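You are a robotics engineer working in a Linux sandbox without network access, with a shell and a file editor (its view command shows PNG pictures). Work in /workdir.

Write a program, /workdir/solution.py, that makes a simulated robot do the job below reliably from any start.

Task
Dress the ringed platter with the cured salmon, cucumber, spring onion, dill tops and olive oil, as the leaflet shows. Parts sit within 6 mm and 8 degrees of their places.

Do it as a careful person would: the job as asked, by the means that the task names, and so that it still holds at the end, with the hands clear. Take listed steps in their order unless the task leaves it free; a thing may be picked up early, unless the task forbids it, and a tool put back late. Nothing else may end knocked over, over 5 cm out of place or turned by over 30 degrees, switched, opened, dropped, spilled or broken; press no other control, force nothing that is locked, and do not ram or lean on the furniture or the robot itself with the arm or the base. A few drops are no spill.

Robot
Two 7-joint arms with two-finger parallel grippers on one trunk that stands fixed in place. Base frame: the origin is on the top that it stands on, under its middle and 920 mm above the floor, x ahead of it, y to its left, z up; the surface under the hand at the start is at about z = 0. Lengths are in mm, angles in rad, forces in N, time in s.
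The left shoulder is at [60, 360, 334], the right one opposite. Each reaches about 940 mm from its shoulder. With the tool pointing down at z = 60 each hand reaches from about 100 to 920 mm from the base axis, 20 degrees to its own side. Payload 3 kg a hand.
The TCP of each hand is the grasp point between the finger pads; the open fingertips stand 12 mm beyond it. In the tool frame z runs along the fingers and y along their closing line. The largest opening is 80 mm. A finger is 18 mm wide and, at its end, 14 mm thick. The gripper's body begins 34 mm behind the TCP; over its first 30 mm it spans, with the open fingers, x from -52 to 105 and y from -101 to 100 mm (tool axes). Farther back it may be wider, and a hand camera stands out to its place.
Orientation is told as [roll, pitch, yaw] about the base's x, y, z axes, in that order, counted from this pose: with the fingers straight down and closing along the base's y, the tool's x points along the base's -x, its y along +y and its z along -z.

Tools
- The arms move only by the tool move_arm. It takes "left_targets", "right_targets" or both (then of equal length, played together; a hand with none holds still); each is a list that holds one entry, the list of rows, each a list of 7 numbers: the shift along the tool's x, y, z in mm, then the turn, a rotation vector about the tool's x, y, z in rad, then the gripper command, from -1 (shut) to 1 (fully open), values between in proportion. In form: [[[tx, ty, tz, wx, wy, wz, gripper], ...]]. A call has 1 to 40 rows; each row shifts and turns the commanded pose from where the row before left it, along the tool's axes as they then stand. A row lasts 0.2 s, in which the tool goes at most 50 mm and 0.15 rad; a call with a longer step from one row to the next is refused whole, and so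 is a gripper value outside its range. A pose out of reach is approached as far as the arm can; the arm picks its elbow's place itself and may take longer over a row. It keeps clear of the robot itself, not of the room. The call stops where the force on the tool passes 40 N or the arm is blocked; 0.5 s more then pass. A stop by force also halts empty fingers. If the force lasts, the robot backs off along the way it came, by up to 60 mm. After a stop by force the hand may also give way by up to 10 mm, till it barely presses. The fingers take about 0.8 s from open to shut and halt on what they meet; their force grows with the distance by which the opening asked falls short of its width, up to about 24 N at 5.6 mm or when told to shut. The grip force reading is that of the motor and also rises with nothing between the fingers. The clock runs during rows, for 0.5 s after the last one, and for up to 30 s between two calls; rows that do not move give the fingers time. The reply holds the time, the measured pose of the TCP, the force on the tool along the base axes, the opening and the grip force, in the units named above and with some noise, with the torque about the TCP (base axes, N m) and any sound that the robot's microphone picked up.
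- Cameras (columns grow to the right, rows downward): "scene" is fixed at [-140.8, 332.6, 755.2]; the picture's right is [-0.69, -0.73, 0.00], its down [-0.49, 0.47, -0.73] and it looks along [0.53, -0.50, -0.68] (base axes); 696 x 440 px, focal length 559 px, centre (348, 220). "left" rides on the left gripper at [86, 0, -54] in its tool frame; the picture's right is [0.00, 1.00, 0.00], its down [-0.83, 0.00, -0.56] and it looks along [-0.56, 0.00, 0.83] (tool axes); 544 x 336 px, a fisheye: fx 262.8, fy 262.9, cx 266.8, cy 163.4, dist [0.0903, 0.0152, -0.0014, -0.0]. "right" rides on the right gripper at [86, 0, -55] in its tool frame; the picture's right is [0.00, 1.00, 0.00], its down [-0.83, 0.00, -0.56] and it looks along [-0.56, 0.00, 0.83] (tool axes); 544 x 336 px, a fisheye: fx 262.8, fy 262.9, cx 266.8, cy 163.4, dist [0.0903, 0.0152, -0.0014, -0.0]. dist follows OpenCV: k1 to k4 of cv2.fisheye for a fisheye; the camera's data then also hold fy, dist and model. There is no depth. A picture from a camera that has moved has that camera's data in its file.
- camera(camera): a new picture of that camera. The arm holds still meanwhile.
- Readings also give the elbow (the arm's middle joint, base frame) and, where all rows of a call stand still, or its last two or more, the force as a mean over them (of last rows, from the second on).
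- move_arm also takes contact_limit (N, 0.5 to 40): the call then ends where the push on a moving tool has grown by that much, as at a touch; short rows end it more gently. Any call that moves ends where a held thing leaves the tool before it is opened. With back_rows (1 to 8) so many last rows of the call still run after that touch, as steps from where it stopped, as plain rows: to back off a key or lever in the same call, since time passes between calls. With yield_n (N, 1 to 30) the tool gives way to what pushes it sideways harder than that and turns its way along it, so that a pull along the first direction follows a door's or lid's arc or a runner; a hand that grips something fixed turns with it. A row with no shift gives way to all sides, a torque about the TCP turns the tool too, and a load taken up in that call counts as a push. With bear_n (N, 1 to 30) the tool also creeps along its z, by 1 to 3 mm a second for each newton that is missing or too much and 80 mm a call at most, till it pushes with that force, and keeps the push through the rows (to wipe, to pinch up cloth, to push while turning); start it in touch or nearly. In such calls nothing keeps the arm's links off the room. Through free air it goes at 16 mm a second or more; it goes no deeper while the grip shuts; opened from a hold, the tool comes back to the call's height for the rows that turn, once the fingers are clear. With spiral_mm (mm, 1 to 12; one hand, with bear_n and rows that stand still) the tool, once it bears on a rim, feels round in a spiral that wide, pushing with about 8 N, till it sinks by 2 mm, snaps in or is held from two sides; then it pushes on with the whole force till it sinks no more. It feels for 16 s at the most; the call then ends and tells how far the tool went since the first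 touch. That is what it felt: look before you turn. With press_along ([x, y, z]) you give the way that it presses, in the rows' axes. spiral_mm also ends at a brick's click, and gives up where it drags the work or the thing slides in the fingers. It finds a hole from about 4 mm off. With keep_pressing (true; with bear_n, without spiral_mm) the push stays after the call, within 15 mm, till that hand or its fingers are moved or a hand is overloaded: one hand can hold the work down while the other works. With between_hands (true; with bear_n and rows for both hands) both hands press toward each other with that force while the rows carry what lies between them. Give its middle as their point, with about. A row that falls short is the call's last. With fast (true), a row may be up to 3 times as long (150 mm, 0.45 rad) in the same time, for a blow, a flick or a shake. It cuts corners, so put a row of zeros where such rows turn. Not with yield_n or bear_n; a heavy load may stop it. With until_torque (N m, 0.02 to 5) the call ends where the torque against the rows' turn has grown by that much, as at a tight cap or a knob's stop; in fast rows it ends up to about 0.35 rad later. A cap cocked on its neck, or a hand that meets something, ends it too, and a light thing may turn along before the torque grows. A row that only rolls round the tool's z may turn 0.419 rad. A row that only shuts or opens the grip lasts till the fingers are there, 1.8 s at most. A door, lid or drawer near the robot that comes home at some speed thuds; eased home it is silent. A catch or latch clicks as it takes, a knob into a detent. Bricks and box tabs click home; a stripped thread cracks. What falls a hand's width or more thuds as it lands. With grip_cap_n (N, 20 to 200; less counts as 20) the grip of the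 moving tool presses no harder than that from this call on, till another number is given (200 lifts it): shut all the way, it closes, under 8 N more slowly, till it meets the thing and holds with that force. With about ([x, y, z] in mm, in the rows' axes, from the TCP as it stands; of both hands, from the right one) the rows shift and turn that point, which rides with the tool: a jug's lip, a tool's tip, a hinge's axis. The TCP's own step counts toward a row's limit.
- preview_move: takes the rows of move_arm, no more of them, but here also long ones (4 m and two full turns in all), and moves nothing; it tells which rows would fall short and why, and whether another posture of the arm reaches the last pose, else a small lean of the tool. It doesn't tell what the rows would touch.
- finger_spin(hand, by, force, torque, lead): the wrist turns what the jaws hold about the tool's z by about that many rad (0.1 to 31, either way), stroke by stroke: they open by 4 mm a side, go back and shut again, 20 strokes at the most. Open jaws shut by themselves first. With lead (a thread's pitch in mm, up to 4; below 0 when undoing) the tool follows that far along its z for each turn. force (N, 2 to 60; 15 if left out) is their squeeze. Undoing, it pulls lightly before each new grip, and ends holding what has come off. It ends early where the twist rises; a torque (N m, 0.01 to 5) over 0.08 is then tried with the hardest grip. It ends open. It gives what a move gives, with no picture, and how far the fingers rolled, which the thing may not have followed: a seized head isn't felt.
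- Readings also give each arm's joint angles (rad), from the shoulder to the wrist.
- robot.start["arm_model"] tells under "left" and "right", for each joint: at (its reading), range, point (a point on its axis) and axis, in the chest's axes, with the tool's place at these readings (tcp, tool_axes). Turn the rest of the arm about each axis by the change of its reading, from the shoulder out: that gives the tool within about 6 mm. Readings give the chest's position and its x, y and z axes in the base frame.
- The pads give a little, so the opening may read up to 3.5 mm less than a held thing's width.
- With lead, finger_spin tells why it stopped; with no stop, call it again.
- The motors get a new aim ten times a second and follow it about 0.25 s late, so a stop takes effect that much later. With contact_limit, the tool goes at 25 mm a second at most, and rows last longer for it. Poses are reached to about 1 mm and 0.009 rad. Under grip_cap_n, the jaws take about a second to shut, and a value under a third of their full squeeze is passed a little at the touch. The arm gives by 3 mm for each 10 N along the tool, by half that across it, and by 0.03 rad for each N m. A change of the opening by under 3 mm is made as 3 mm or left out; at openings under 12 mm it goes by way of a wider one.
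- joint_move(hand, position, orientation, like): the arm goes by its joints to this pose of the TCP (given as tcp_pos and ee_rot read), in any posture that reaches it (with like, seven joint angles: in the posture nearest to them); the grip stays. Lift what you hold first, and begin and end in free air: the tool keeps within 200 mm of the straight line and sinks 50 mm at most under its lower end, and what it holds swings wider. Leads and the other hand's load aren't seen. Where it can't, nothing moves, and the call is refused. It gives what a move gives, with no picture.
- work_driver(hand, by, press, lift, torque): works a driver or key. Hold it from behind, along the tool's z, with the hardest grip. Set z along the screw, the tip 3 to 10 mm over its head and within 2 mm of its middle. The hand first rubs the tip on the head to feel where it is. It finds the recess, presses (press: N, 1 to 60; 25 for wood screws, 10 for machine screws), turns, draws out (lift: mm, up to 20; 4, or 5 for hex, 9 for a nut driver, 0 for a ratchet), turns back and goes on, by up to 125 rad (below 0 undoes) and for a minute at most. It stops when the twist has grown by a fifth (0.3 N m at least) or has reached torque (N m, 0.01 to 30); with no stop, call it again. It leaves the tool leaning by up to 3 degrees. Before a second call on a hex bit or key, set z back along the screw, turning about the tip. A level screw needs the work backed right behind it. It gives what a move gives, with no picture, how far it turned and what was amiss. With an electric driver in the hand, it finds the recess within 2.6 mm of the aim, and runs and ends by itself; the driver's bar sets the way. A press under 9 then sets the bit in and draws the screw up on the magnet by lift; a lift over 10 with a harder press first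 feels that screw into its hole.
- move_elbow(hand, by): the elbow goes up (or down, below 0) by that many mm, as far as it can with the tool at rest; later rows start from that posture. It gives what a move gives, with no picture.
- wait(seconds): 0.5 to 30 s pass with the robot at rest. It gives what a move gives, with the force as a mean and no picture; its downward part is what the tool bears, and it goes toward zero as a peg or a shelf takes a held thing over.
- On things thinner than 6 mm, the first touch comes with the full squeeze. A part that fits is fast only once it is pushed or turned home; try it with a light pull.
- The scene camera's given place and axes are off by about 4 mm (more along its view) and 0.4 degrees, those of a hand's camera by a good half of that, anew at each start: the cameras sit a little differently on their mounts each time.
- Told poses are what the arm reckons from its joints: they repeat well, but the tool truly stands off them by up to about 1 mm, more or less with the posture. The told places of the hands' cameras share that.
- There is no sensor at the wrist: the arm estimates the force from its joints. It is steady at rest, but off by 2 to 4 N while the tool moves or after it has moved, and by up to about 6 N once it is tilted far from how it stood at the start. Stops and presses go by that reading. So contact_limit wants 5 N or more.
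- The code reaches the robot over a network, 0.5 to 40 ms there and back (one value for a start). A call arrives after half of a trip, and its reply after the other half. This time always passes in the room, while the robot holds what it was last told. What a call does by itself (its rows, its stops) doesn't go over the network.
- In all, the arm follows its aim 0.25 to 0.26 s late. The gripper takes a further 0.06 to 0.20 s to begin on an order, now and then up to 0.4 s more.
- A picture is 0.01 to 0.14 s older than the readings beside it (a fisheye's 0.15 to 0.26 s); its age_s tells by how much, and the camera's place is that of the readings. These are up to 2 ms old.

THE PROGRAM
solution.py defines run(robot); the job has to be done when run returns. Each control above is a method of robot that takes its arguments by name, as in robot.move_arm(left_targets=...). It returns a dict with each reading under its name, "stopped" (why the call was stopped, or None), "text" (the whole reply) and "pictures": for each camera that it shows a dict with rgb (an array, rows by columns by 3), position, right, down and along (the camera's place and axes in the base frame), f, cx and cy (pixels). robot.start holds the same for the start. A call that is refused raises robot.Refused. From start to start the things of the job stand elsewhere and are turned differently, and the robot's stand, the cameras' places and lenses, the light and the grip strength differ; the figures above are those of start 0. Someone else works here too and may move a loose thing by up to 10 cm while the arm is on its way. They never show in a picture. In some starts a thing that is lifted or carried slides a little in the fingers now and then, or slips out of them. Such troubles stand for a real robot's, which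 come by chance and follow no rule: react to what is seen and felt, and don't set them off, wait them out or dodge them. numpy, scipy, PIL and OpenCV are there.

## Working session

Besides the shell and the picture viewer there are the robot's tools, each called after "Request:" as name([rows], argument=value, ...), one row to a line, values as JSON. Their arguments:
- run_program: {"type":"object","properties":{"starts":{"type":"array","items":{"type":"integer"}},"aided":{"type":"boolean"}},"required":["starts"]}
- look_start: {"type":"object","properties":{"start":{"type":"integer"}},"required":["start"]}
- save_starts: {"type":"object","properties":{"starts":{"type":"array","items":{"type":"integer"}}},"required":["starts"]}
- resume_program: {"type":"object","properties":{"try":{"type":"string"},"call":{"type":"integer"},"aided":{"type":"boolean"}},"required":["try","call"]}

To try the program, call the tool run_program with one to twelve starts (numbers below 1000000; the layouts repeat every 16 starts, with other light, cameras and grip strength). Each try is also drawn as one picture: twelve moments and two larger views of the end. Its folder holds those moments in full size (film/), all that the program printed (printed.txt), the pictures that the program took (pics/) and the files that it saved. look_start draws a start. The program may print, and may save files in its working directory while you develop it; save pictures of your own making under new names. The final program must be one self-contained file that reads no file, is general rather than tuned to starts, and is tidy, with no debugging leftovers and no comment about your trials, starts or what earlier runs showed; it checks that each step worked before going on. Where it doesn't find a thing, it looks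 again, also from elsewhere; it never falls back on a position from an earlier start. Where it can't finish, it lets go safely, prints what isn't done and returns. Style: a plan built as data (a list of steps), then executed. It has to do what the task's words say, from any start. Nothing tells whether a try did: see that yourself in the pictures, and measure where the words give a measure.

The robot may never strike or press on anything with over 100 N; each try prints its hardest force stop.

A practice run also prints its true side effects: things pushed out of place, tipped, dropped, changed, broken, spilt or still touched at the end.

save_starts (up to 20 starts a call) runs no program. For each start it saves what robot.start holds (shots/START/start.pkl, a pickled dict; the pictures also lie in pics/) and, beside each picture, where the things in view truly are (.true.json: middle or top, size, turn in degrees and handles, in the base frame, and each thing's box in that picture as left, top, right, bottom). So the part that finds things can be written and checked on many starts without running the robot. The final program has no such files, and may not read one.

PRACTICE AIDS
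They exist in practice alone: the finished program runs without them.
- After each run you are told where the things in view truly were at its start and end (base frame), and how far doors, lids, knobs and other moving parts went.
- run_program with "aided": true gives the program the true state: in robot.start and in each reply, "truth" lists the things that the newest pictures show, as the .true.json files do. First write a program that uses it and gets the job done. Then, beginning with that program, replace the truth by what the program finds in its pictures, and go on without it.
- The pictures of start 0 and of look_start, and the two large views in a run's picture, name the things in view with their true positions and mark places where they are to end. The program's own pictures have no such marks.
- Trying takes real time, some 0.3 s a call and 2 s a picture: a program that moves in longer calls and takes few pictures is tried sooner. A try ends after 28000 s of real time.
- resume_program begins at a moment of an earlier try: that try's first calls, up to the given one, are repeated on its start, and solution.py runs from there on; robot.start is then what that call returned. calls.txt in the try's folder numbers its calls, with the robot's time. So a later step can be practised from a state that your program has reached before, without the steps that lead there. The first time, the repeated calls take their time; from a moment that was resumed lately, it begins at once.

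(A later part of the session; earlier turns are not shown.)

```bash
cd /workdir/dev; cat src/60_arm.py; cat src/30_scene.py
```

```text
# ---------------------------------------------------------------- moving an arm

BODY_MARGIN = 33.0    # what the robot keeps between its own links
ARMS_MARGIN = 12.0    # kept between the two arms on top of that
ROOM_MARGIN = 18.0    # kept from the things on the counter while travelling
TRAVEL_FLOOR = 50.0   # nothing travels lower than this
TOUCH_FORCE = 6.0     # the push on a moving tool that counts as a touch
FELT_GRIP = 0.7       # the grip force that tells of something between the fingers
JOINT_WEIGHTS = np.array([1.0, 1.0, 1.0, 1.0, 0.7, 0.7, 0.45])
EASY_POSTURE = np.array([0, -0.3, 0, 2.3, 0, 1.1, 0])


def spill_room(tools, load):
    """By how many more degrees the load may tilt in each tool pose."""
    if load is None or load.kind is not OIL:
        return np.full(tools.shape[:-2], 180.0)
    return 9 - angle_between(tools[..., :3, :3] @ load.axis, UP) / DEG


class Arm:
    """One arm of the robot: its readings, its moves and the checks before them."""

    def __init__(self, robot, side, scene):
        self.robot, self.side, self.scene = robot, side, scene
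        self.other = None
        self.load = None   # the part in the fingers, in the tool frame
        self.opening = 80.0       # the opening that frees that part
        self.error = np.zeros(3)  # how far the tool was last seen to stand off its reading
        self.shunned = []  # tool poses at which a grasp went wrong
        self.claimed = []  # postures that the other arm has to leave free
        start = robot.start
        self.chain = Chain(start["arm_model"][side], np.array(start["chest position"]))
        scene.columns.append(self.chain.shoulder[:2])
        self.read(start)
        self.asked_gap = min(self.gap, 80.0)
        self.lens = Lens(start["pictures"][side])
        self.mount = inverse(self.tool) @ camera_pose(start["pictures"][side])
        self.fixtures = np.vstack([MAST, [*start["pictures"]["scene"]["position"], 25]])
        self.parked = EASY_POSTURE + [0, -0.25, 0, 0, 0, 0.25, 0]
        self.parked[0] = 0.8 * self.chain.signs[0] * np.sign(self.chain.shoulder[1])
        self.random = np.random.default_rng(0)

    def read(self, reply):
        turned = Rotation.from_euler("xyz", reply[f"{self.side}_ee_rot"]).as_matrix()
        self.tool = pose(reply[f"{self.side}_tcp_pos"], turned @ DOWNWARD)
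        self.q = np.array(reply[f"{self.side}_joint angles"])
        self.gap = reply[f"{self.side}_finger_gap"]
        self.grip_force = reply[f"{self.side}_grip_force"]
        return reply

    # -- checks

    def other_balls(self, *postures, margin=ARMS_MARGIN):
        """The bulk of the rest of the robot, with the other arm in all of the postures."""
        chain = self.other.chain
        return np.vstack([np.c_[chain.balls(q), chain.radii + margin] for q in postures]
                         + [self.fixtures])

    def body_gap(self, q, *other_postures):
        """The least gap between this arm and the rest of the robot, for each posture."""
        chain, rest = self.chain, self.other_balls(*other_postures)
        balls = chain.balls(q)
        moving = chain.owner >= 2
        return np.minimum(chain.own_gap(balls),
                          ball_gap(balls[..., moving, :], chain.radii[moving],
                                   rest[:, :3], rest[:, 3]))

    def column_gap(self, tools):
        hand = self.chain.hand
        return (self.scene.column_distance(carried(tools, hand[:, :3])) - hand[:, 3]).min(-1)

    def link_gap(self, q):
        """The least gap between the links behind the hand and the things on the counter."""
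        links = (self.chain.owner >= 3) & (self.chain.owner <= 7)
        gaps = self.scene.distance(self.chain.balls(q)[..., links, :]) - self.chain.radii[links]
        return gaps.min(-1)

    def hand_gaps(self, tools, opening, but=()):
        """The least gaps of the fingers and of the hand's body, for each tool pose."""
        hand = self.chain.hand
        fingers = self.scene.distance(carried(tools, finger_points(opening)), but)
        body = self.scene.distance(carried(tools, hand[:, :3]), but) - hand[:, 3]
        return fingers.min(-1), body.min(-1)

    def fits_at(self, tool):
        """Whether the wrist and the hand's body are clear in a tool pose near the present one."""
        wrist = (self.chain.owner >= 5) & (self.chain.owner <= 7)
        balls = carried(tool @ inverse(self.tool), self.chain.balls(self.q)[wrist])
        gaps = self.scene.distance(balls) - self.chain.radii[wrist]
        return min(gaps.min(), self.hand_gaps(tool, self.opening)[1]) > 0

    def travel_room(self, tools, load, but=()):
        """By how much the hand and its load exceed the room that they need to travel."""
        fingers = beads([((0, -46, 0), (0, 46, 0), 13)])
        balls = np.vstack([self.chain.hand, fingers] + ([load.balls()] if load else []))
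        points = carried(tools, balls[:, :3])
        room = np.minimum(self.scene.distance(points, but) - ROOM_MARGIN,
                          points[..., 2] - TRAVEL_FLOOR)
        return (room - balls[:, 3]).min(-1)

    def headroom(self):
        """How far the hand can sink before it or its load meets something."""
        drops = np.arange(0.0, 600.0)
        balls = np.vstack([self.chain.hand, self.load.balls()])
        tools = shifted(self.tool, -drops[:, None] * UP)
        gaps = (self.scene.distance(carried(tools, balls[:, :3])) - balls[:, 3]).min(-1)
        return drops[np.argmax(np.minimum(gaps, self.hand_gaps(tools, self.opening)[0]) < 2)]

    def slack(self, q):
        """By how much each posture exceeds all margins for travelling."""
        tools = self.chain.tool_pose(q)
        return np.stack([self.body_gap(q, self.other.q, *self.other.claimed) - BODY_MARGIN,
                         self.link_gap(q) - ROOM_MARGIN, self.travel_room(tools, self.load),
                         spill_room(tools, self.load)], -1)

    def ranked_postures(self, tools, costs, near):
        """Postures for the tool poses, the handiest first, in batches of (postures, numbers)."""
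        for best in batches(np.argsort(costs)[:min(1000, np.isfinite(costs).sum())], 250):
            q, index = self.chain.postures(tools[best])
            way = norm((q - near) * JOINT_WEIGHTS)
            strain = 0.5 * np.abs(q[:, 2]) + 0.25 * np.abs(q[:, 4])
            strain += 3 * np.maximum(0.35 - self.chain.leeway(q), 0)
            for batch in batches(np.argsort(costs[best[index]] + 0.5 * way + strain)[:4000], 40):
                yield q[batch], best[index[batch]]

    # -- travelling by the joints

    def route(self, goal):
        """Postures that lead to the goal by straight joint moves, or None."""
        floor = np.minimum(self.slack(np.array([self.q, goal])).min(0) - 2, -2)

        def passable(a, b):
            q = np.linspace(a, b, 3 + int(norm((b - a) * JOINT_WEIGHTS) / 0.04))
            path = self.chain.tool_pose(q)[:, :3, 3]
            stray = norm(path - np.linspace(path[0], path[-1], len(path))).max()
            sink = min(path[0, 2], path[-1, 2]) - path[:, 2].min()
            return stray < 150 and sink < 30 and (self.slack(q) > floor).all()

        if passable(self.q, goal):
            return [goal]
        ends = np.array([self.q, goal])
        outward = unit((self.chain.tool_pose(ends)[:, :3, 3] - self.chain.shoulder) * [1, 1, 0])
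        nodes = [ends, EASY_POSTURE[None]]
        for shift in (UP * 120, UP * 60 + outward * 120):
            raised = self.chain.follow(ends, shift, 3)[0][:, 1:]
            nodes.append(np.linspace(raised[0], raised[1], 5).reshape(-1, 7))
        nodes = np.vstack(nodes)
        spread = self.random.uniform(0.05, 0.5, (400, 1)) * self.random.normal(size=(400, 7))
        extra = np.vstack([nodes[2:], self.level_postures(ends),
                           nodes[self.random.integers(len(nodes), size=400)] + spread])
        extra = extra[self.chain.leeway(extra) > 0.08]
        nodes = np.vstack([ends] + [q[(self.slack(q) > 0).all(-1)] for q in batches(extra, 30)])
        lengths = norm((nodes[:, None] - nodes) * JOINT_WEIGHTS)
        costs = lengths + 0.15 * lengths ** 2 + 0.3
        costs[0, 1] = costs[1, 0] = np.inf
        checked = set()
        for _ in range(400):
            total, before = dijkstra(costs, indices=0, return_predecessors=True)
            if np.isinf(total[1]):
                break
            path = [1]
            while path[0] != 0:
                path.insert(0, before[path[0]])
            for a, b in zip(path, path[1:]):
                if (a, b) not in checked and not passable(nodes[a], nodes[b]):
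                    costs[a, b] = costs[b, a] = np.inf
                    break
                checked.add((a, b))
            else:
                return list(nodes[path[1:]])
        return None

    def level_postures(self, ends):
        """Postures above the way between two others, with the tool tilted as at its end."""
        between = ends[0] + self.random.uniform(size=(40, 1)) * (ends[1] - ends[0])
        tools, upward = self.chain.tool_pose(between), self.chain.tool_pose(ends[1])[2, :3]
        level = [swing(rotation @ upward, UP) @ rotation for rotation in tools[:, :3, :3]]
        spins = turn(UP, self.random.uniform(-1.45, 1.45, 40) ** 3)
        places = tools[:, :3, 3] + self.random.uniform((0, -40, 10), (90, 40, 80), (40, 3))
        q, index = self.chain.postures(pose(places, spins @ level))
        return q[np.argsort(norm((q - between[index]) * JOINT_WEIGHTS))[:160:2]]

    def joint_move(self, q, halvings=3):
        """Go to the posture in one move, or in shorter ones where the robot refuses that."""
        tool = self.chain.tool_pose(q)
        angles = Rotation.from_matrix(tool[:3, :3] @ DOWNWARD).as_euler("xyz")
        try:
            reply = self.robot.joint_move(hand=self.side, position=tool[:3, 3].tolist(),
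                                          orientation=angles.tolist(), like=q.tolist())
        except self.robot.Refused as refusal:
            if not halvings:
                raise Setback(f"the {self.side} arm refused a move: {refusal}") from None
            self.joint_move((self.q + q) / 2, halvings - 1)
            self.joint_move(q, halvings - 1)
        else:
            stopped = self.read(reply)["stopped"]
            if "left the tool" in str(stopped) and halvings and self.load and self.has_grip():
                self.joint_move(q, halvings - 1)
            elif stopped:
                raise Setback(f"the {self.side} arm {stopped}")

    def travel(self, goal):
        route = self.route(goal)
        if route is None:
            raise Setback(f"no clear way for the {self.side} arm")
        for q in route:
            self.joint_move(q)

    def travel_to_any(self, tools, costs):
        """Go to the handiest of the tool poses that is clear, and return its number."""
        setback, tries = Setback(f"no clear posture for the {self.side} arm"), 0
        roomy = (self.travel_room(tools, self.load) > 4) & (self.column_gap(tools) > BODY_MARGIN)
        hand, rest = self.chain.hand[::2], self.other_balls(self.other.q, *self.other.claimed)
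        for batch in batches(np.flatnonzero(roomy), 200):
            gaps = ball_gap(carried(tools[batch], hand[:, :3]), hand[:, 3], rest[:, :3], rest[:, 3])
            roomy[batch] = gaps > BODY_MARGIN + 6
        for q, index in self.ranked_postures(tools, np.where(roomy, costs, np.inf), self.q):
            clear = np.flatnonzero((self.slack(q) > 4).all(-1))
            if len(clear):
                try:
                    self.travel(q[clear[0]])
                    return index[clear[0]]
                except Setback as reason:
                    setback, tries = reason, tries + 1
                    if tries == 3:
                        break
        raise setback

    def park(self):
        """Go high up to the arm's own side, unless it is there."""
        if np.abs(self.q - self.parked).max() > 0.2:
            self.travel(self.parked)

    def take_the_floor(self):
        """Get the other arm out of the way."""
        try:
            self.other.park()
        except Setback:
            self.park()
            self.other.park()

    # -- straight moves and the grip

    def rows(self, target):
        """Rows for a straight move from where the tool is."""
        change = inverse(self.tool) @ target
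        spin = rotation_vector(change[:3, :3])
        count = int(np.clip(np.ceil(max(norm(change[:3, 3]) / 5, norm(spin) / 0.05)), 1, 40))
        return [[*(rotation_matrix(-spin * k / count) @ change[:3, 3] / count).tolist(),
                 *(spin / count).tolist(), self.asked_gap / 40 - 1] for k in range(count)]

    def play(self, rows, **options):
        return self.read(self.robot.move_arm(**{f"{self.side}_targets": [rows]}, **options))

    def move(self, target):
        """Go straight to the target, unless a touch stops the tool twice at the same place.

        Returns by how much the tool stays short of it.
        """
        short = np.inf
        for _ in range(5):
            stopped = self.play(self.rows(target), contact_limit=TOUCH_FORCE)["stopped"]
            before, short = short, norm((target - self.tool)[:3, 3])
            if short < (1.5 if stopped else 0.4) or short > before - 1.5:
                break
        return short

    def rest(self):
        self.read(self.robot.wait(seconds=0.5))

    def set_gap(self, gap):
        self.asked_gap = float(np.clip(gap, 0, 80))
        self.play([[0, 0, 0, 0, 0, 0, self.asked_gap / 40 - 1]])

    def squeeze(self, holds):
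        """Close on a part, each time a little further, till the fingers hold it.

        A soft part keeps giving way, so each touch lowers the force that is asked for.
        """
        width, bite, least, step, most = holds.pinch
        gap = width - bite
        for _ in range(40):
            self.set_gap(gap)
            force = self.grip_force
            if least < force < most:
                self.asked_gap = min(gap, self.gap + 0.8)
                return
            self.set_gap(min(holds.opening, gap + 11))
            if force >= most:
                self.rest()
                gap += 0.8
            elif force > FELT_GRIP:
                gap, least = gap - step, 0.85 * least
            else:
                gap -= 1.4 * step
            if gap < width / 2:
                break
        self.set_gap(holds.opening)
        raise Setback("the fingers found nothing to hold")

    def has_grip(self):
        """Whether the load is felt in the fingers, or at least seen there."""
        if self.grip_force < 1:
            self.rest()
        return (self.grip_force > 0.6
                or not is_gone(self.load.moved(self.tool), [self.look()], self.scene))

    def check_grip(self):
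        if not self.has_grip():
            raise Setback("it has slipped out of the fingers")

    def check_unshifted(self):
        """Look whether the load has slewed toward a finger, which the hand's camera sees well."""
        known = self.load.moved(self.tool)
        seen, agreement = fit(known, [self.look()], self.scene, HELD)
        if abs((seen.foot - known.foot) @ self.tool[:3, 1]) > 1.7 or 0 < agreement < 0.3:
            raise Setback("it has shifted in the fingers")

    # -- looking

    def look(self):
        self.rest()
        picture = self.robot.camera(camera=self.side)["pictures"][self.side]
        own = self.chain.owner <= 5
        bodies = np.vstack([np.c_[self.chain.balls(self.q), self.chain.radii][own],
                            self.other_balls(self.other.q, margin=0)])
        return View(picture, self.lens, self.tool, self.gap, bodies)

    def look_down(self, eye, bearing):
        """A picture straight down from `eye`, its long side about along the bearing."""
        options = [(side + off, lean) for side in (-90, 90) for off in (-30, 0, 30)
                   for lean in (38, 25)]
        rotations = np.array([attitude(bearing + yaw * DEG, lean * DEG) for yaw, lean in options])
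        costs = np.array([abs(abs(yaw) - 90) / 20 - lean / 10 for yaw, lean in options])
        self.travel_to_any(pose(eye - rotations @ self.mount[:3, 3], rotations), costs)
        return self.look()

    def look_at(self, target, distance, slant, unlike=(), toward=()):
        self.go_to_see(target, distance, slant, unlike, toward)
        return self.look()

    def go_to_see(self, target, distance, slant, unlike, toward):
        """Aim the camera at the target from about that far, and about `slant` off the vertical.

        It looks from another side than the views in `unlike`, and by preference from
        one of the sides in `toward`.
        """
        options = [(heading(side * DEG), step) for side in range(0, 360, 20) for step in range(7)]
        sides, steps = (np.array(column) for column in zip(*options))
        slants = np.interp(steps, (0, 4), (slant, max(slant, 58 * DEG)))[:, None]
        lines = np.sin(slants) * sides + np.cos(slants) * UP
        eyes = target + lines * (distance * (1 + 0.12 * steps))[:, None]
        costs = 1.2 * steps
        if len(toward):
            costs += 4 * np.min([angle_between(sides, side) for side in toward], 0) ** 2
        for view in unlike:
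            costs += 9 * np.maximum(1.3 * slant - angle_between(lines, view.eye - target), 0)
        sight = np.linspace(target + 60 * lines, eyes, 16, axis=1)
        costs += 20 * (self.scene.column_distance(sight).min(-1) < 25)
        hand = self.other.chain.hand
        for tool in self.other.chain.tool_pose(np.array([self.other.q, *self.other.claimed[1:]])):
            costs += 3 * ramp(ball_gap(sight, 0, carried(tool, hand[:, :3]), hand[:, 3]), 12, 2)
        if self.scene.leaflet is not None:
            costs += 20 * (self.scene.leaflet_distance(sight).min(-1) < 10)
            aimed_at = [part for part in self.scene.parts if norm(part.middle - target) < 20]
            near = target + circle(12, -3, 6)
            costs += [4 * self.scene.hides(near, eye, aimed_at).mean() for eye in eyes]
        turns = [(attitude(yaw * DEG, lean * DEG), abs(lean) / 80)
                 for yaw in range(0, 360, 20) for lean in range(-48, 49, 16)]
        rotations = np.array([rotation for rotation, _ in turns])
        tools = pose(eyes[:, None] - rotations @ self.mount[:3, 3], rotations)
        spot = self.lens.project(carried(inverse(tools @ self.mount), target[None])[..., 0, :])
        off = norm((spot - self.lens.centre - (0, 5)) / (190, 85))
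        costs = costs[:, None] + [cost for _, cost in turns] + off ** 2
        self.travel_to_any(tools[off < 1], costs[off < 1])
# ---------------------------------------------------------------- the things on the counter

# The opening at which the pads touch a part, by how much they close further to hold it, from which
# force on it is held well, by how much a looser grip is tightened, and which force would harm it.
Pinch = namedtuple("Pinch", "width bite least step most", defaults=[1.0, np.inf])


@dataclass(frozen=True)
class Kind:
    """A kind of part. All are round; heights run along the axis from the lower end."""
    name: str
    colour: str
    bulk: tuple       # cylinders (from, to, radius) that enclose it
    outline: tuple    # circles (height, radius) that span what the cameras measure
    handle: tuple     # the heights between which the pads may hold it
    pinch: Pinch
    rim: tuple = ()   # height, radius and width of a bright band on its top
    crown: tuple = ()  # circles that span its leaves

    @property
    def height(self):
        return self.bulk[-1][1]

    @property
    def radius(self):
        return self.bulk[-1][2]

    @property
    def slender(self):
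        return len(self.bulk) > 1


OIL = Kind("olive oil dish", "yellow", ((0, 27, 24.5),), ((17, 21.0), (27, 21.8)),
           (10, 27), Pinch(48.0, 3.0, 2.0), rim=(27, 23.2, 2.0))
CUP = Kind("cucumber cup", "green", ((0, 26, 23),), ((0, 22.8), (25.7, 22.8)),
           (8, 26), Pinch(46.0, 3.0, 2.0), rim=(25.7, 20.0, 6.0))
CURL = Kind("cucumber curl", "green", ((0, 27, 22.5),), ((0, 21.5), (25, 21.5)),
            (8, 25), Pinch(44.5, 3.8, 2.0))
SALMON = Kind("salmon roll", "red", ((0, 30, 14),), ((0, 13.2), (27, 13.4)),
              (3, 28), Pinch(28.0, 0.3, 1.5, 0.35, 6.0))
ONION = Kind("spring onion brush", "green", ((0, 48, 6.5), (48, 64, 9)), ((0, 5.6), (41, 5.4)),
             (38, 58), Pinch(12.8, 2.3, 2.0), crown=((41, 5.4), (60, 8)))
DILL = Kind("dill top", "green", ((0, 40, 2.5), (40, 52, 9), (52, 72, 15)), ((0, 2.0), (38, 2.0)),
            (52, 66), Pinch(32.8, 1.0, 3.0, 0.4, 12.0), crown=((38, 2), (58, 13), (67, 10)))


@dataclass(eq=False)
class Part:
    kind: Kind
    foot: np.ndarray
    axis: np.ndarray
    belly: np.ndarray = field(default_factory=lambda: np.zeros(3))  # the way to its heavy side
    step: tuple = None       # the step of the plan that it fulfils where it is
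    inspected: bool = False  # it has been looked at from close by
    failures: int = 0        # how often it could not be taken

    def at(self, height):
        return self.foot + self.axis * height

    @property
    def middle(self):
        return self.at(self.kind.height / 2)

    @property
    def tilt(self):
        return angle_between(self.axis, UP)

    @property
    def frame(self):
        return pose(self.foot, swing(UP, self.axis))

    def moved(self, frame):
        return Part(self.kind, carried(frame, self.foot[None])[0], frame[:3, :3] @ self.axis,
                    frame[:3, :3] @ self.belly)

    def balls(self):
        return beads([(self.at(a + min(r, b - a) / 2), self.at(b - min(r, b - a) / 2), r)
                      for a, b, r in self.kind.bulk])

    def distance(self, points):
        height = (points - self.foot) @ self.axis
        across = norm(points - self.foot - height[..., None] * self.axis)
        return np.min([prism_distance(across - r, np.abs(height - (a + b) / 2) - (b - a) / 2)
                       for a, b, r in self.kind.bulk], 0)


PLATTER_RADIUS, PLATTER_RIM, PLATTER_FLOOR = 115.3, 14.0, 9.0
RING_CIRCLE, RING_RADIUS, RING_TOP = 68.0, 29.0, 12.0
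BOARD_TOP, PLATE_TOP = 8.0, 28.0
RACK_SIZE, RACK_FLOOR = np.array([200.0, 44.0, 22.0]), 5.0
RACK_HOLES = np.arange(-80, 81, 32)
LEAFLET_SIZE, LEAFLET_MARGIN = np.array([135.0, 420.0, 265.0]), 6.0
WORK_WIDTH = 400.0
MAP_CORNER, MAP_CELL, MAP_SHAPE = np.array([60.0, -780.0]), 3.0, (250, 440)


def map_points(height):
    cells = MAP_CORNER + MAP_CELL * np.stack(np.indices(MAP_SHAPE), -1)
    return np.dstack([cells, np.full(MAP_SHAPE, float(height))])


def map_lookup(grid, points):
    index = np.moveaxis((points[..., :2] - MAP_CORNER) / MAP_CELL, -1, 0)
    return ndimage.map_coordinates(grid, index, order=1, mode="nearest")


@dataclass
class Scene:
    """What is known of the counter."""
    platter: np.ndarray = None   # frame under its middle, x toward the ring nearest the leaflet
    platter_radius: float = PLATTER_RADIUS
    leaflet: np.ndarray = None   # frame at the middle of its lower edge, x toward its back
    rack: np.ndarray = None      # frame under its middle, x along it
    boards: np.ndarray = field(  # map of the signed distance from the cutting boards
        default_factory=lambda: np.full(MAP_SHAPE, 200.0))
    bare: np.ndarray = None      # map of how far the bare counter extends round each cell
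    unknown: float = 270.0       # the height up to which things may stand that are not mapped yet
    cramped: bool = False        # the usual margins leave no way to take a part
    columns: list = field(default_factory=list)
    plates: list = field(default_factory=list)
    parts: list = field(default_factory=list)

    def loose_parts(self, kind=None):
        return [part for part in self.parts if part.step is None and kind in (None, part.kind)]

    def discs(self):
        return [(self.platter[:2, 3], PLATTER_RADIUS, PLATTER_RIM)] + self.plates

    def in_work_area(self, points, margin=0):
        return np.abs(points[..., 1] - self.platter[1, 3] - 40) < WORK_WIDTH - margin

    def support(self, points):
        """The height of the surface under each point."""
        height = np.where(map_lookup(self.boards, points) < 0, BOARD_TOP, 0.0)
        on_platter = norm(points[..., :2] - self.platter[:2, 3]) < PLATTER_RADIUS
        return np.where(on_platter, PLATTER_FLOOR, height)

    def leaflet_distance(self, points):
        x, y, z = np.moveaxis(carried(inverse(self.leaflet), points), -1, 0)
        depth, width, height = LEAFLET_SIZE
        off_face = (z * depth - x * height) / np.hypot(depth, height)
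        return prism_distance(np.abs(y) - width / 2, np.maximum(off_face, z - height))

    def leaflet_outline(self):
        corners = LEAFLET_SIZE * np.array([(0, -0.5, 0), (0, 0.5, 0), (1, 0.5, 1), (1, -0.5, 1)])
        sides = np.linspace(corners, np.roll(corners, -1, 0), 20, axis=1)
        return carried(self.leaflet, sides.reshape(-1, 3))

    def rack_distance(self, points):
        if self.rack is None:
            return np.full(points.shape[:-1], np.inf)
        across = rectangle_distance(carried(inverse(self.rack), points), RACK_SIZE)
        return prism_distance(across, points[..., 2] - RACK_SIZE[2])

    def column_distance(self, points):
        """Distance of each point from the columns that carry the robot's shoulders."""
        across = np.min([norm(points[..., :2] - column) for column in self.columns], 0)
        z = points[..., 2]
        return prism_distance(across - np.interp(z, (90, 150), (72, 58)), z - 390)

    def may_hold_part(self, points):
        return self.in_work_area(points) & (self.leaflet_distance(points) > 8)

    def has_room_for(self, part):
        """Whether the part can be where it seems to be: in no other, and above the counter."""
        upper = part.at(0.75 * part.kind.height)[None]
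        lowest = min(part.at(height)[2] - radius * np.sin(part.tilt)
                     for height, radius in ((0, 0), *part.kind.outline))
        return (min(lowest, upper[0, 2]) > -7
                and all(other.distance(upper)[0] > 0 for other in self.parts if other is not part))

    def hides(self, points, eye, but=()):
        """Whether a part, the rack or the platter's rings stand between each point and the eye."""
        steps = np.array([0, 2, 5, 9, 14, 20, 27, 35, 44, 54, 65, 77])
        line = points[:, None] + unit(eye - points)[:, None] * steps[:, None]
        hidden = (self.support(points) == PLATTER_FLOOR) & (points[:, 2] < RING_TOP + 1)
        for part in self.parts:
            if part not in but and (norm(points - part.middle) < 120).any():
                hidden |= (part.distance(line) < 1.5).any(1)
        return hidden | (self.rack_distance(line) < 1).any(1)

    def green_behind(self, points, eye, but=()):
        """Whether the eye sees each point against a green part."""
        line = points[:, None] + unit(points - eye)[:, None] * np.arange(4, 200, 5)[:, None]
        backed = np.zeros(len(points), bool)
        for part in set(self.parts) - set(but):
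            if part.kind.colour == "green" and (norm(points - part.middle) < 220).any():
                backed |= (part.distance(line) < 1).any(1)
        return backed

    def distance(self, points, but=()):
        """Signed distance of each point from everything known, except the parts in `but`."""
        z = points[..., 2]
        if self.leaflet is None:
            return z - self.unknown
        unseen = prism_distance(WORK_WIDTH + 150 - np.abs(points[..., 1] - self.platter[1, 3]),
                                z - 290)
        leaflet_margin, part_margin = (0, -2) if self.cramped else (LEAFLET_MARGIN, 0)
        result = np.minimum(self.leaflet_distance(points) - leaflet_margin, unseen)
        low = points[z < 190]
        height = low[:, 2]
        gaps = [height - self.unknown,
                prism_distance(map_lookup(self.boards, low), height - BOARD_TOP)]
        gaps += [prism_distance(norm(low[:, :2] - middle) - radius, height - top)
                 for middle, radius, top in self.discs()]
        gaps = np.min(gaps + [self.rack_distance(low)], 0)
        for part in self.parts:
            if part not in but:
                x, y, _ = part.middle
                near = np.flatnonzero((np.abs(low[:, 0] - x) < 130) & (np.abs(low[:, 1] - y) < 130))
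                gaps[near] = np.minimum(gaps[near], part.distance(low[near]) - part_margin)
        result[z < 190] = np.minimum(result[z < 190], gaps)
        return result
```

```bash
cd /workdir/dev; cat src/85_cook.py
```

```text
# ---------------------------------------------------------------- dressing the platter

# A part of this kind goes on that ring (None: the middle one), into that part, at that height.
Step = namedtuple("Step", "kind ring into level")
CUP_RINGS, CURL_RINGS = (0, 2, 4), (1, 3, 5)
CUP_FLOOR = PLATTER_FLOOR + 9.0
PLAN = [
    Step(OIL, None, None, PLATTER_FLOOR),
    *(Step(CUP, ring, None, PLATTER_FLOOR) for ring in CUP_RINGS),
    *(Step(CURL, ring, None, PLATTER_FLOOR) for ring in CURL_RINGS),
    *(Step(SALMON, ring, CUP, CUP_FLOOR) for ring in CUP_RINGS),
    *(Step(ONION, ring, CURL, PLATTER_FLOOR) for ring in CURL_RINGS),
    *(Step(DILL, ring, SALMON, CUP_FLOOR) for ring in CUP_RINGS),
]
ATTEMPTS, RAISINGS = 9, 3
HOVER = 7.0   # how far above its receiver a part waits to be lined up
PLACE_TOLERANCE, TILT_TOLERANCE = 5.5, 7 * DEG  # those asked for, less the error of measuring
# A dill top that is let go in the middle of its hole falls askew, so its stem is laid along the
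# hole's wall on its bushy side. Roll and cup are set off the other way to make up for that.
DILL_OFFSET = 3.3
SET_OFF = {CUP: 1.2, SALMON: 4.0}
LOW_HOVER = 2.0     # how far above the floor a roll or a dill top is moved aside
SHOWING_SPOTS = [(150, 0, 150), (150, 60, 160), (100, 30, 200), (60, 90, 200)]  # from the platter
SAFE_GRIP = 1.2     # the least grip force with which a dill top is carried over the platter
GENTLE_STEP = 3.05  # the least step by which the fingers open


def describe(step):
    ring = "the middle ring" if step.ring is None else f"ring {step.ring + 1}"
    return f"the {step.kind.name} on {ring}"


class Cook:
    """Carries out the steps of a plan."""

    def __init__(self, robot, plan):
        self.scene = Scene()
        self.arms = right, left = [Arm(robot, side, self.scene) for side in ("right", "left")]
        right.other, left.other = left, right
        self.lookout = Lookout(self.arms, self.scene)
        self.attempts = dict.fromkeys(plan, 0)

    def carry_out(self):
        self.lookout.survey()
        while due := self.due_steps():
            self.attempt(due[0])
            if not self.due_steps():
                self.lookout.look_over_platter()

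    def due_steps(self):
        return [step for step, attempts in self.attempts.items()
                if attempts < ATTEMPTS and not self.is_done(step)
                and (step.into is None or self.receiver(step))]

    def is_done(self, step):
        return any(part.step == step for part in self.scene.parts)

    def receiver(self, step):
        return next((part for part in self.scene.parts
                     if part.step and part.step[:2] == (step.into, step.ring)), None)

    def place(self, step):
        """Where the leaflet wants the foot of the step's part."""
        offset = 0 if step.ring is None else RING_CIRCLE * heading(step.ring * np.pi / 3)
        return carried(self.scene.platter, (offset + step.level * UP)[None])[0]

    def aim(self, step):
        return self.place(step) + SET_OFF.get(step.kind, 0) * self.scene.platter[:3, 0]

    def seat(self, step):
        """Where the foot has to go to enter its receiver."""
        receiver = self.receiver(step)
        if receiver is None:
            return Seat(self.aim(step), RING_TOP - step.level)
        top = receiver.at(receiver.kind.height)
        foot = np.r_[top[:2], step.level]
        belly = unit(self.place(step) - foot - self.scene.platter[:3, 0])
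        return Seat(foot, top[2] - step.level, belly if step.kind is DILL else None)

    def fulfils(self, part, step):
        off = part.middle - self.place(step) - part.kind.height / 2 * UP
        return norm(off[:2]) < PLACE_TOLERANCE and off[2] < 3 and part.tilt < TILT_TOLERANCE

    def occupant(self, step):
        """The loose part that stands in the step's place, freshly measured, or None."""
        for part in self.scene.loose_parts(step.kind):
            if (norm(part.foot - self.place(step)) < 15
                    and measure_seated(part, self.lookout.views_round(part.middle), self.scene)):
                return part
        return None

    def can_seat(self, arm, step):
        return (arm.load.kind is step.kind
                and find_delivery(arm, arm.q, arm.load, arm.opening, self.seat(step)) is not None)

    def attempt(self, step):
        self.attempts[step] += 1
        if any(arm.load and not self.can_seat(arm, step) for arm in self.arms):
            self.empty_hands()
        try:
            holder = next((arm for arm in self.arms if arm.load), None) or self.fetch(step)
            if holder:
                self.deliver(holder, step)
        except Setback as setback:
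            print(f"{describe(step)}: {setback}")
            self.notice_losses(step)
            if self.attempts[step] % 3 == 0:
                self.empty_hands()

    def fetch(self, step):
        """Get a part for the step into a hand that can seat it, and return that arm.

        Returns None if a part turns out to sit in the step's place already.
        """
        if step.kind is DILL:
            self.lookout.measure_from_above(self.receiver(step))
        seat = self.seat(step)
        near = seat.foot
        for _ in range(4):
            part = self.occupant(step) or self.lookout.find(step.kind, near)
            if self.fulfils(part, step):
                part.step = step
                return None
            part.failures += 1
            grasp = self.choose_grasp(part, seat)
            self.take(part, grasp)
            if grasp.goal is seat:
                return grasp.arm
            near = self.put_down(grasp.arm, grasp.goal).middle
        raise Setback("it does not come to lie handy")

    def choose_grasp(self, part, seat):
        """The best grasp; with narrower margins only for a part that has had its other chances."""
        for cramped in (False, True)[:1 + (part.failures > 2)]:
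            self.scene.cramped = cramped
            if grasp := plan_grasp(self.arms, part, seat):
                return grasp
        raise Setback(f"no hand can take the {part.kind.name} where it is")

    def grip(self, part, grasp):
        """Close the fingers on the part. Returns the free tool pose from which they came."""
        arm, scene, name = grasp.arm, self.scene, part.kind.name
        arm.take_the_floor()
        arm.travel(grasp.approach.posture)
        view, top = arm.look(), arm.tool
        seen, agreement = fit(part, [view], scene, LEVEL, [part])
        shift = (seen.middle - part.middle) * (agreement > FAIR_AGREEMENT)
        if part.kind.slender:  # one view tells its place only across the line of sight
            across = unit(np.cross(part.axis, view.eye - part.middle) * [1, 1, 0])
            shift = across * (shift @ across)
        if is_gone(part, [view], scene) or norm(shift) > 5:
            raise Setback(f"the {name} is not where it was")
        target = shifted(grasp.approach.tool, shift)
        try:
            arm.set_gap(grasp.holds.opening)
            arm.move(shifted(target, unit(grasp.approach.way) * (part.kind.radius + 15)))
            if arm.move(target) > 2:
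                raise Setback(f"the fingers met something on their way to the {name}")
            arm.squeeze(grasp.holds)
        except Setback:
            arm.move(top)
            raise
        part.foot = part.foot + shift
        return top

    def take(self, part, grasp):
        arm = grasp.arm
        arm.shunned.append(grasp.approach.tool)  # unless it works out
        top = self.grip(part, grasp)
        arm.load, arm.opening = centred(part.moved(inverse(arm.tool))), grasp.holds.opening
        self.scene.parts.remove(part)
        arm.move(top)
        arm.check_grip()
        arm.shunned.pop()

    def bring(self, arm, goal):
        """Carry the load to the free point above the goal."""
        delivery = find_delivery(arm, arm.q, arm.load, arm.opening, goal)
        if delivery is None:
            raise Setback(f"the {arm.side} hand cannot set its part down as it holds it")
        arm.take_the_floor()
        arm.travel(delivery.posture)
        arm.check_grip()
        return delivery

    def release(self, arm, way, gently):
        while gently and arm.asked_gap < arm.opening - 2 * GENTLE_STEP:
            arm.set_gap(arm.asked_gap + GENTLE_STEP)
            arm.rest()
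        arm.set_gap(arm.opening)
        arm.move(shifted(arm.tool, way))
        arm.set_gap(80)

    def let_go(self, arm, way):
        """Open the fingers, draw back, and enter the part in the scene."""
        part, arm.load = arm.load.moved(arm.tool), None
        self.scene.parts.append(part)
        self.release(arm, way, gently=part.kind is DILL)
        return part

    def put_down(self, arm, goal):
        delivery = self.bring(arm, goal)
        arm.move(delivery.tool)
        return self.let_go(arm, delivery.way)

    def deliver(self, arm, step):
        """Seat the load, with the other hand's camera helping, and check the result."""
        seat, watchers = self.seat(step), []
        if step.kind is DILL:
            self.show_load(arm)
            if arm.grip_force < SAFE_GRIP and self.attempts[step] < 3:
                self.empty_hands()
                raise Setback("it sat too loosely in the fingers")
        delivery = self.bring(arm, seat)
        try:
            if step.kind is DILL:
                self.plant(arm, step, delivery.tool)
            else:
                watchers = self.post_watcher(arm, delivery, seat.foot + (seat.depth + 10) * UP)
                self.insert(arm, step, delivery.tool, watchers)
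        except Setback:
            if not arm.has_grip():
                arm.set_gap(arm.opening)
            arm.move(shifted(delivery.tool, delivery.way))
            raise
        if not self.verify(self.let_go(arm, delivery.way), step, watchers):
            raise Setback("it does not sit in its place")

    def show_load(self, arm):
        """Hold the load up beyond the platter, and measure it with both cameras at right angles."""
        spots = self.scene.platter[:3, 3] + SHOWING_SPOTS
        own_side = np.sign(arm.chain.shoulder[1])
        tools = np.concatenate([Seat(spot, 0).tools(arm, arm.load)[0] for spot in spots])
        costs = 12 * angle_between(tools[:, :3, 0] * [1, 1, 0], heading(own_side * 40 * DEG)) ** 2
        arm.take_the_floor()
        arm.travel_to_any(tools, costs + np.linspace(0, 6, len(tools)))
        arm.check_grip()
        across = arm.tool[:3, 1] * -np.sign(own_side * arm.tool[1, 1])
        arm.other.go_to_see(arm.load.moved(arm.tool).at(20), 190, 88 * DEG, (), [across])
        self.measure_load(arm, self.lookout.platter_views([arm, arm.other]))

    def post_watcher(self, arm, delivery, point):
        """Aim the other hand's camera at the point, from its own side. Returns who can see it."""
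        watcher, watchers = arm.other, [arm]
        side = unit((watcher.chain.shoulder - point) * [1, 1, 0])
        across = arm.tool[:3, 1] * np.sign(arm.tool[:3, 1] @ side)
        near_by = (watcher.tool[:3, 3] - point) * [1, 1, 0]
        arm.claimed = arm.chain.follow(arm.q[None], -delivery.way, 2)[0][0]
        for distance, slant, toward in ((240, 60, side + 0.7 * across), (280, 45, side),
                                        (380, 50, near_by)):
            with suppress(Setback):
                watcher.go_to_see(point, distance, slant * DEG, (), [toward])
                watchers.append(watcher)
                break
        arm.claimed = []
        return watchers

    def insert(self, arm, step, planned, watchers):
        """Line the load up just above its receiver, and lower it in."""
        height = (self.seat(step).depth + HOVER) * UP
        for _ in range(4):
            arm.check_grip()
            views = self.lookout.platter_views(watchers)
            self.measure_load(arm, views)
            target = self.line_up(arm, step, planned, views)
            correction = norm((shifted(target, height) - arm.tool)[:3, 3])
            arm.move(shifted(target, height))
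            if correction < 2.5:
                break
        if step.kind is ONION:
            foot = arm.load.foot
            arm.move(shifted(target, height - 2 * HOVER * UP))
            self.measure_load(arm, self.lookout.platter_views(watchers))
            if norm(arm.load.foot - foot) > 5:
                raise Setback("it has missed the hole")
        if step.kind is SALMON:
            self.lower(arm, shifted(target, LOW_HOVER * UP))
            target = shifted(target, self.aim(step) - self.seat(step).foot)
            arm.move(shifted(target, LOW_HOVER * UP))
        self.lower(arm, target)

    def plant(self, arm, step, planned):
        """Lower a dill top into its roll by stages, as long as it stays put in the fingers."""
        seat = self.seat(step)
        for height in (2 * HOVER, HOVER / 2):
            target = self.line_up(arm, step, planned, self.lookout.platter_views([arm]))
            arm.move(shifted(target, (seat.depth + height) * UP))
        for height in (seat.depth - HOVER, LOW_HOVER):
            arm.check_unshifted()
            self.lower(arm, shifted(target, height * UP))
        self.stand_against_wall(arm, target, seat.foot, bushy_side(arm.load.moved(target)))
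        arm.check_grip()

    def lower(self, arm, target):
        short = arm.move(target)
        arm.check_grip()
        if short > 2.5:
            raise Setback(f"it stopped {short:.0f} mm above its seat")

    def stand_against_wall(self, arm, centred_tool, foot, side):
        """Slide a dill top's foot to the wall of its hole, plant it, and let the head follow."""
        foot_first = pose(foot + DILL_OFFSET * side, turn(unit(np.cross(side, UP)), DEG))
        target = foot_first @ pose(-foot) @ centred_tool
        for shift in (LOW_HOVER * UP, -1.5 * UP, side - 1.5 * UP):
            arm.move(shifted(target, shift))

    def line_up(self, arm, step, planned, views):
        """The tool pose near `planned` that seats the load, if the views show its receiver."""
        receiver = self.receiver(step)
        with_load = replace(self.scene, parts=self.scene.parts + [arm.load.moved(arm.tool)])
        if receiver and is_gone(receiver, views, with_load):
            receiver.step = None
            raise Setback(f"the {receiver.kind.name} is not where it was")
        rotation = swing(planned[:3, :3] @ arm.load.axis, UP) @ planned[:3, :3]
        foot = self.seat(step).foot + 0.7 * UP
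        target = pose(foot - rotation @ arm.load.foot - arm.error, rotation)
        change = inverse(planned) @ target
        if (norm(change[:3, 3]) > 15 or norm(rotation_vector(change[:3, :3])) > 14 * DEG
                or not arm.fits_at(target)):
            raise Setback("it has shifted in the fingers")
        return target

    def measure_load(self, arm, views):
        """Bring up to date how the part sits in the fingers; it may have slid or swung there."""
        tool = shifted(arm.tool, arm.error)
        guess = arm.load.moved(tool)
        precise = guess.kind.slender and len(views) > 1
        held, agreement = found = fit(guess, views, self.scene, HELD if precise else SLID)
        if agreement < 0.3 or not precise and norm(held.middle - guess.middle) < 2.5:
            held = guess
        if agreement < (0.6 if precise else 0.3):
            swings = pose(rotation=turn(np.eye(3)[1], np.arange(-60, 61, 15) * DEG))
            frames, doubt, needed = tool @ swings, ROUGH, 0.6
            if guess.kind is OIL:  # it hangs level, and can only have slid down
                frames, doubt, needed = [shifted(tool, -12 * UP)], SLID, 0.35
            fits = [fit(arm.load.moved(frame), views, self.scene, doubt) for frame in frames]
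            counts = [agreeing_edges(part, share, views, self.scene) * (share > needed)
                      for part, share in fits]
            if max(counts) > agreeing_edges(*found, views, self.scene) + 35:
                held = fits[np.argmax(counts)][0]
        arm.load = held.moved(inverse(tool))

    def verify(self, part, step, watchers=()):
        """Count the step as done if the part is seen to sit in its place, at once or close by."""
        def sits(views):
            return measure_seated(part, views, self.scene) and self.fulfils(part, step)

        if step.kind is DILL:
            self.straighten(part, step)
        elif (watchers and sits(self.lookout.platter_views(watchers))
              or sits(close_views := self.lookout.views_round(part.middle))):
            part.step = step
        elif step.into:
            measure_seated(self.receiver(step), close_views, self.scene)
        return self.is_done(step)

    def straighten(self, dill, step):
        """Count the step as done if the dill top stands in its roll, and raise it if it leans."""
        roll = self.receiver(step)
        for raisings in range(RAISINGS + 1):
            if raisings:
                with suppress(Setback):
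                    self.stand_up(dill, roll)
            views = self.lookout.views_of_planted(roll)
            measure_seated(roll, views, self.scene)
            dill.step = step if measure_planted(dill, roll, views) else None
            if dill.step is None or dill.tilt < TILT_TOLERANCE:
                return
        print(f"May still lean: {describe(step)}")

    def stand_up(self, dill, roll):
        """Take a leaning dill top by its head and plant it anew, without drawing it out."""
        arm, approach, holds, _, _ = plan_regrip(self.arms, dill)
        arm.take_the_floor()
        arm.travel(approach.posture)
        self.lookout.platter_views([arm])
        tool, arm.opening = shifted(approach.tool, -arm.error), holds.opening
        raising = pose(roll.foot, swing(dill.axis, UP)) @ pose(-dill.foot)
        arm.set_gap(holds.opening)
        with suppress(Setback):
            if arm.move(tool) < 2:
                arm.squeeze(holds)
                self.stand_against_wall(arm, raising @ tool, roll.foot, bushy_side(dill))
        self.release(arm, approach.way, gently=True)

    def notice_losses(self, step):
        """Look for any part that has left the fingers, and for the platter if it has moved."""
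        if self.lookout.platter_lost:
            self.lookout.find_platter_again()
        for arm in self.arms:
            if arm.load and not arm.has_grip():
                fallen, arm.load = arm.load.moved(arm.tool), None
                arm.set_gap(80)
                with suppress(Setback):
                    if not self.has_fallen_into_place(fallen, step):
                        self.lookout.search_round(fallen.middle)

    def has_fallen_into_place(self, fallen, step):
        part = replace(fallen, foot=self.seat(step).foot, axis=UP)
        self.scene.parts.append(part)
        with suppress(Setback):
            self.verify(part, step)
        if part.step is None:
            self.scene.parts.remove(part)
        return self.is_done(step)

    def empty_hands(self):
        """Set down what the hands hold: on a free spot, or else right where they are."""
        for arm in self.arms:
            for standing in (True, False):
                if arm.load and not (standing and arm.load.kind.slender):
                    with suppress(Setback):
                        self.put_down(arm, Stopover(free_spots(arm, arm.load), standing))
            if arm.load:
                way = arm.headroom() * UP
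                arm.move(shifted(arm.tool, -way))
                self.let_go(arm, way)

    def step_back(self):
        self.empty_hands()
        for arm in self.arms:
            with suppress(Setback):
                arm.take_the_floor()


def run(robot):
    cook = Cook(robot, PLAN)
    try:
        cook.carry_out()
    except Setback as setback:
        print(f"Stopping: {setback}")
    cook.step_back()
    for step in PLAN:
        if not cook.is_done(step):
            print(f"Not done: {describe(step)}")
```

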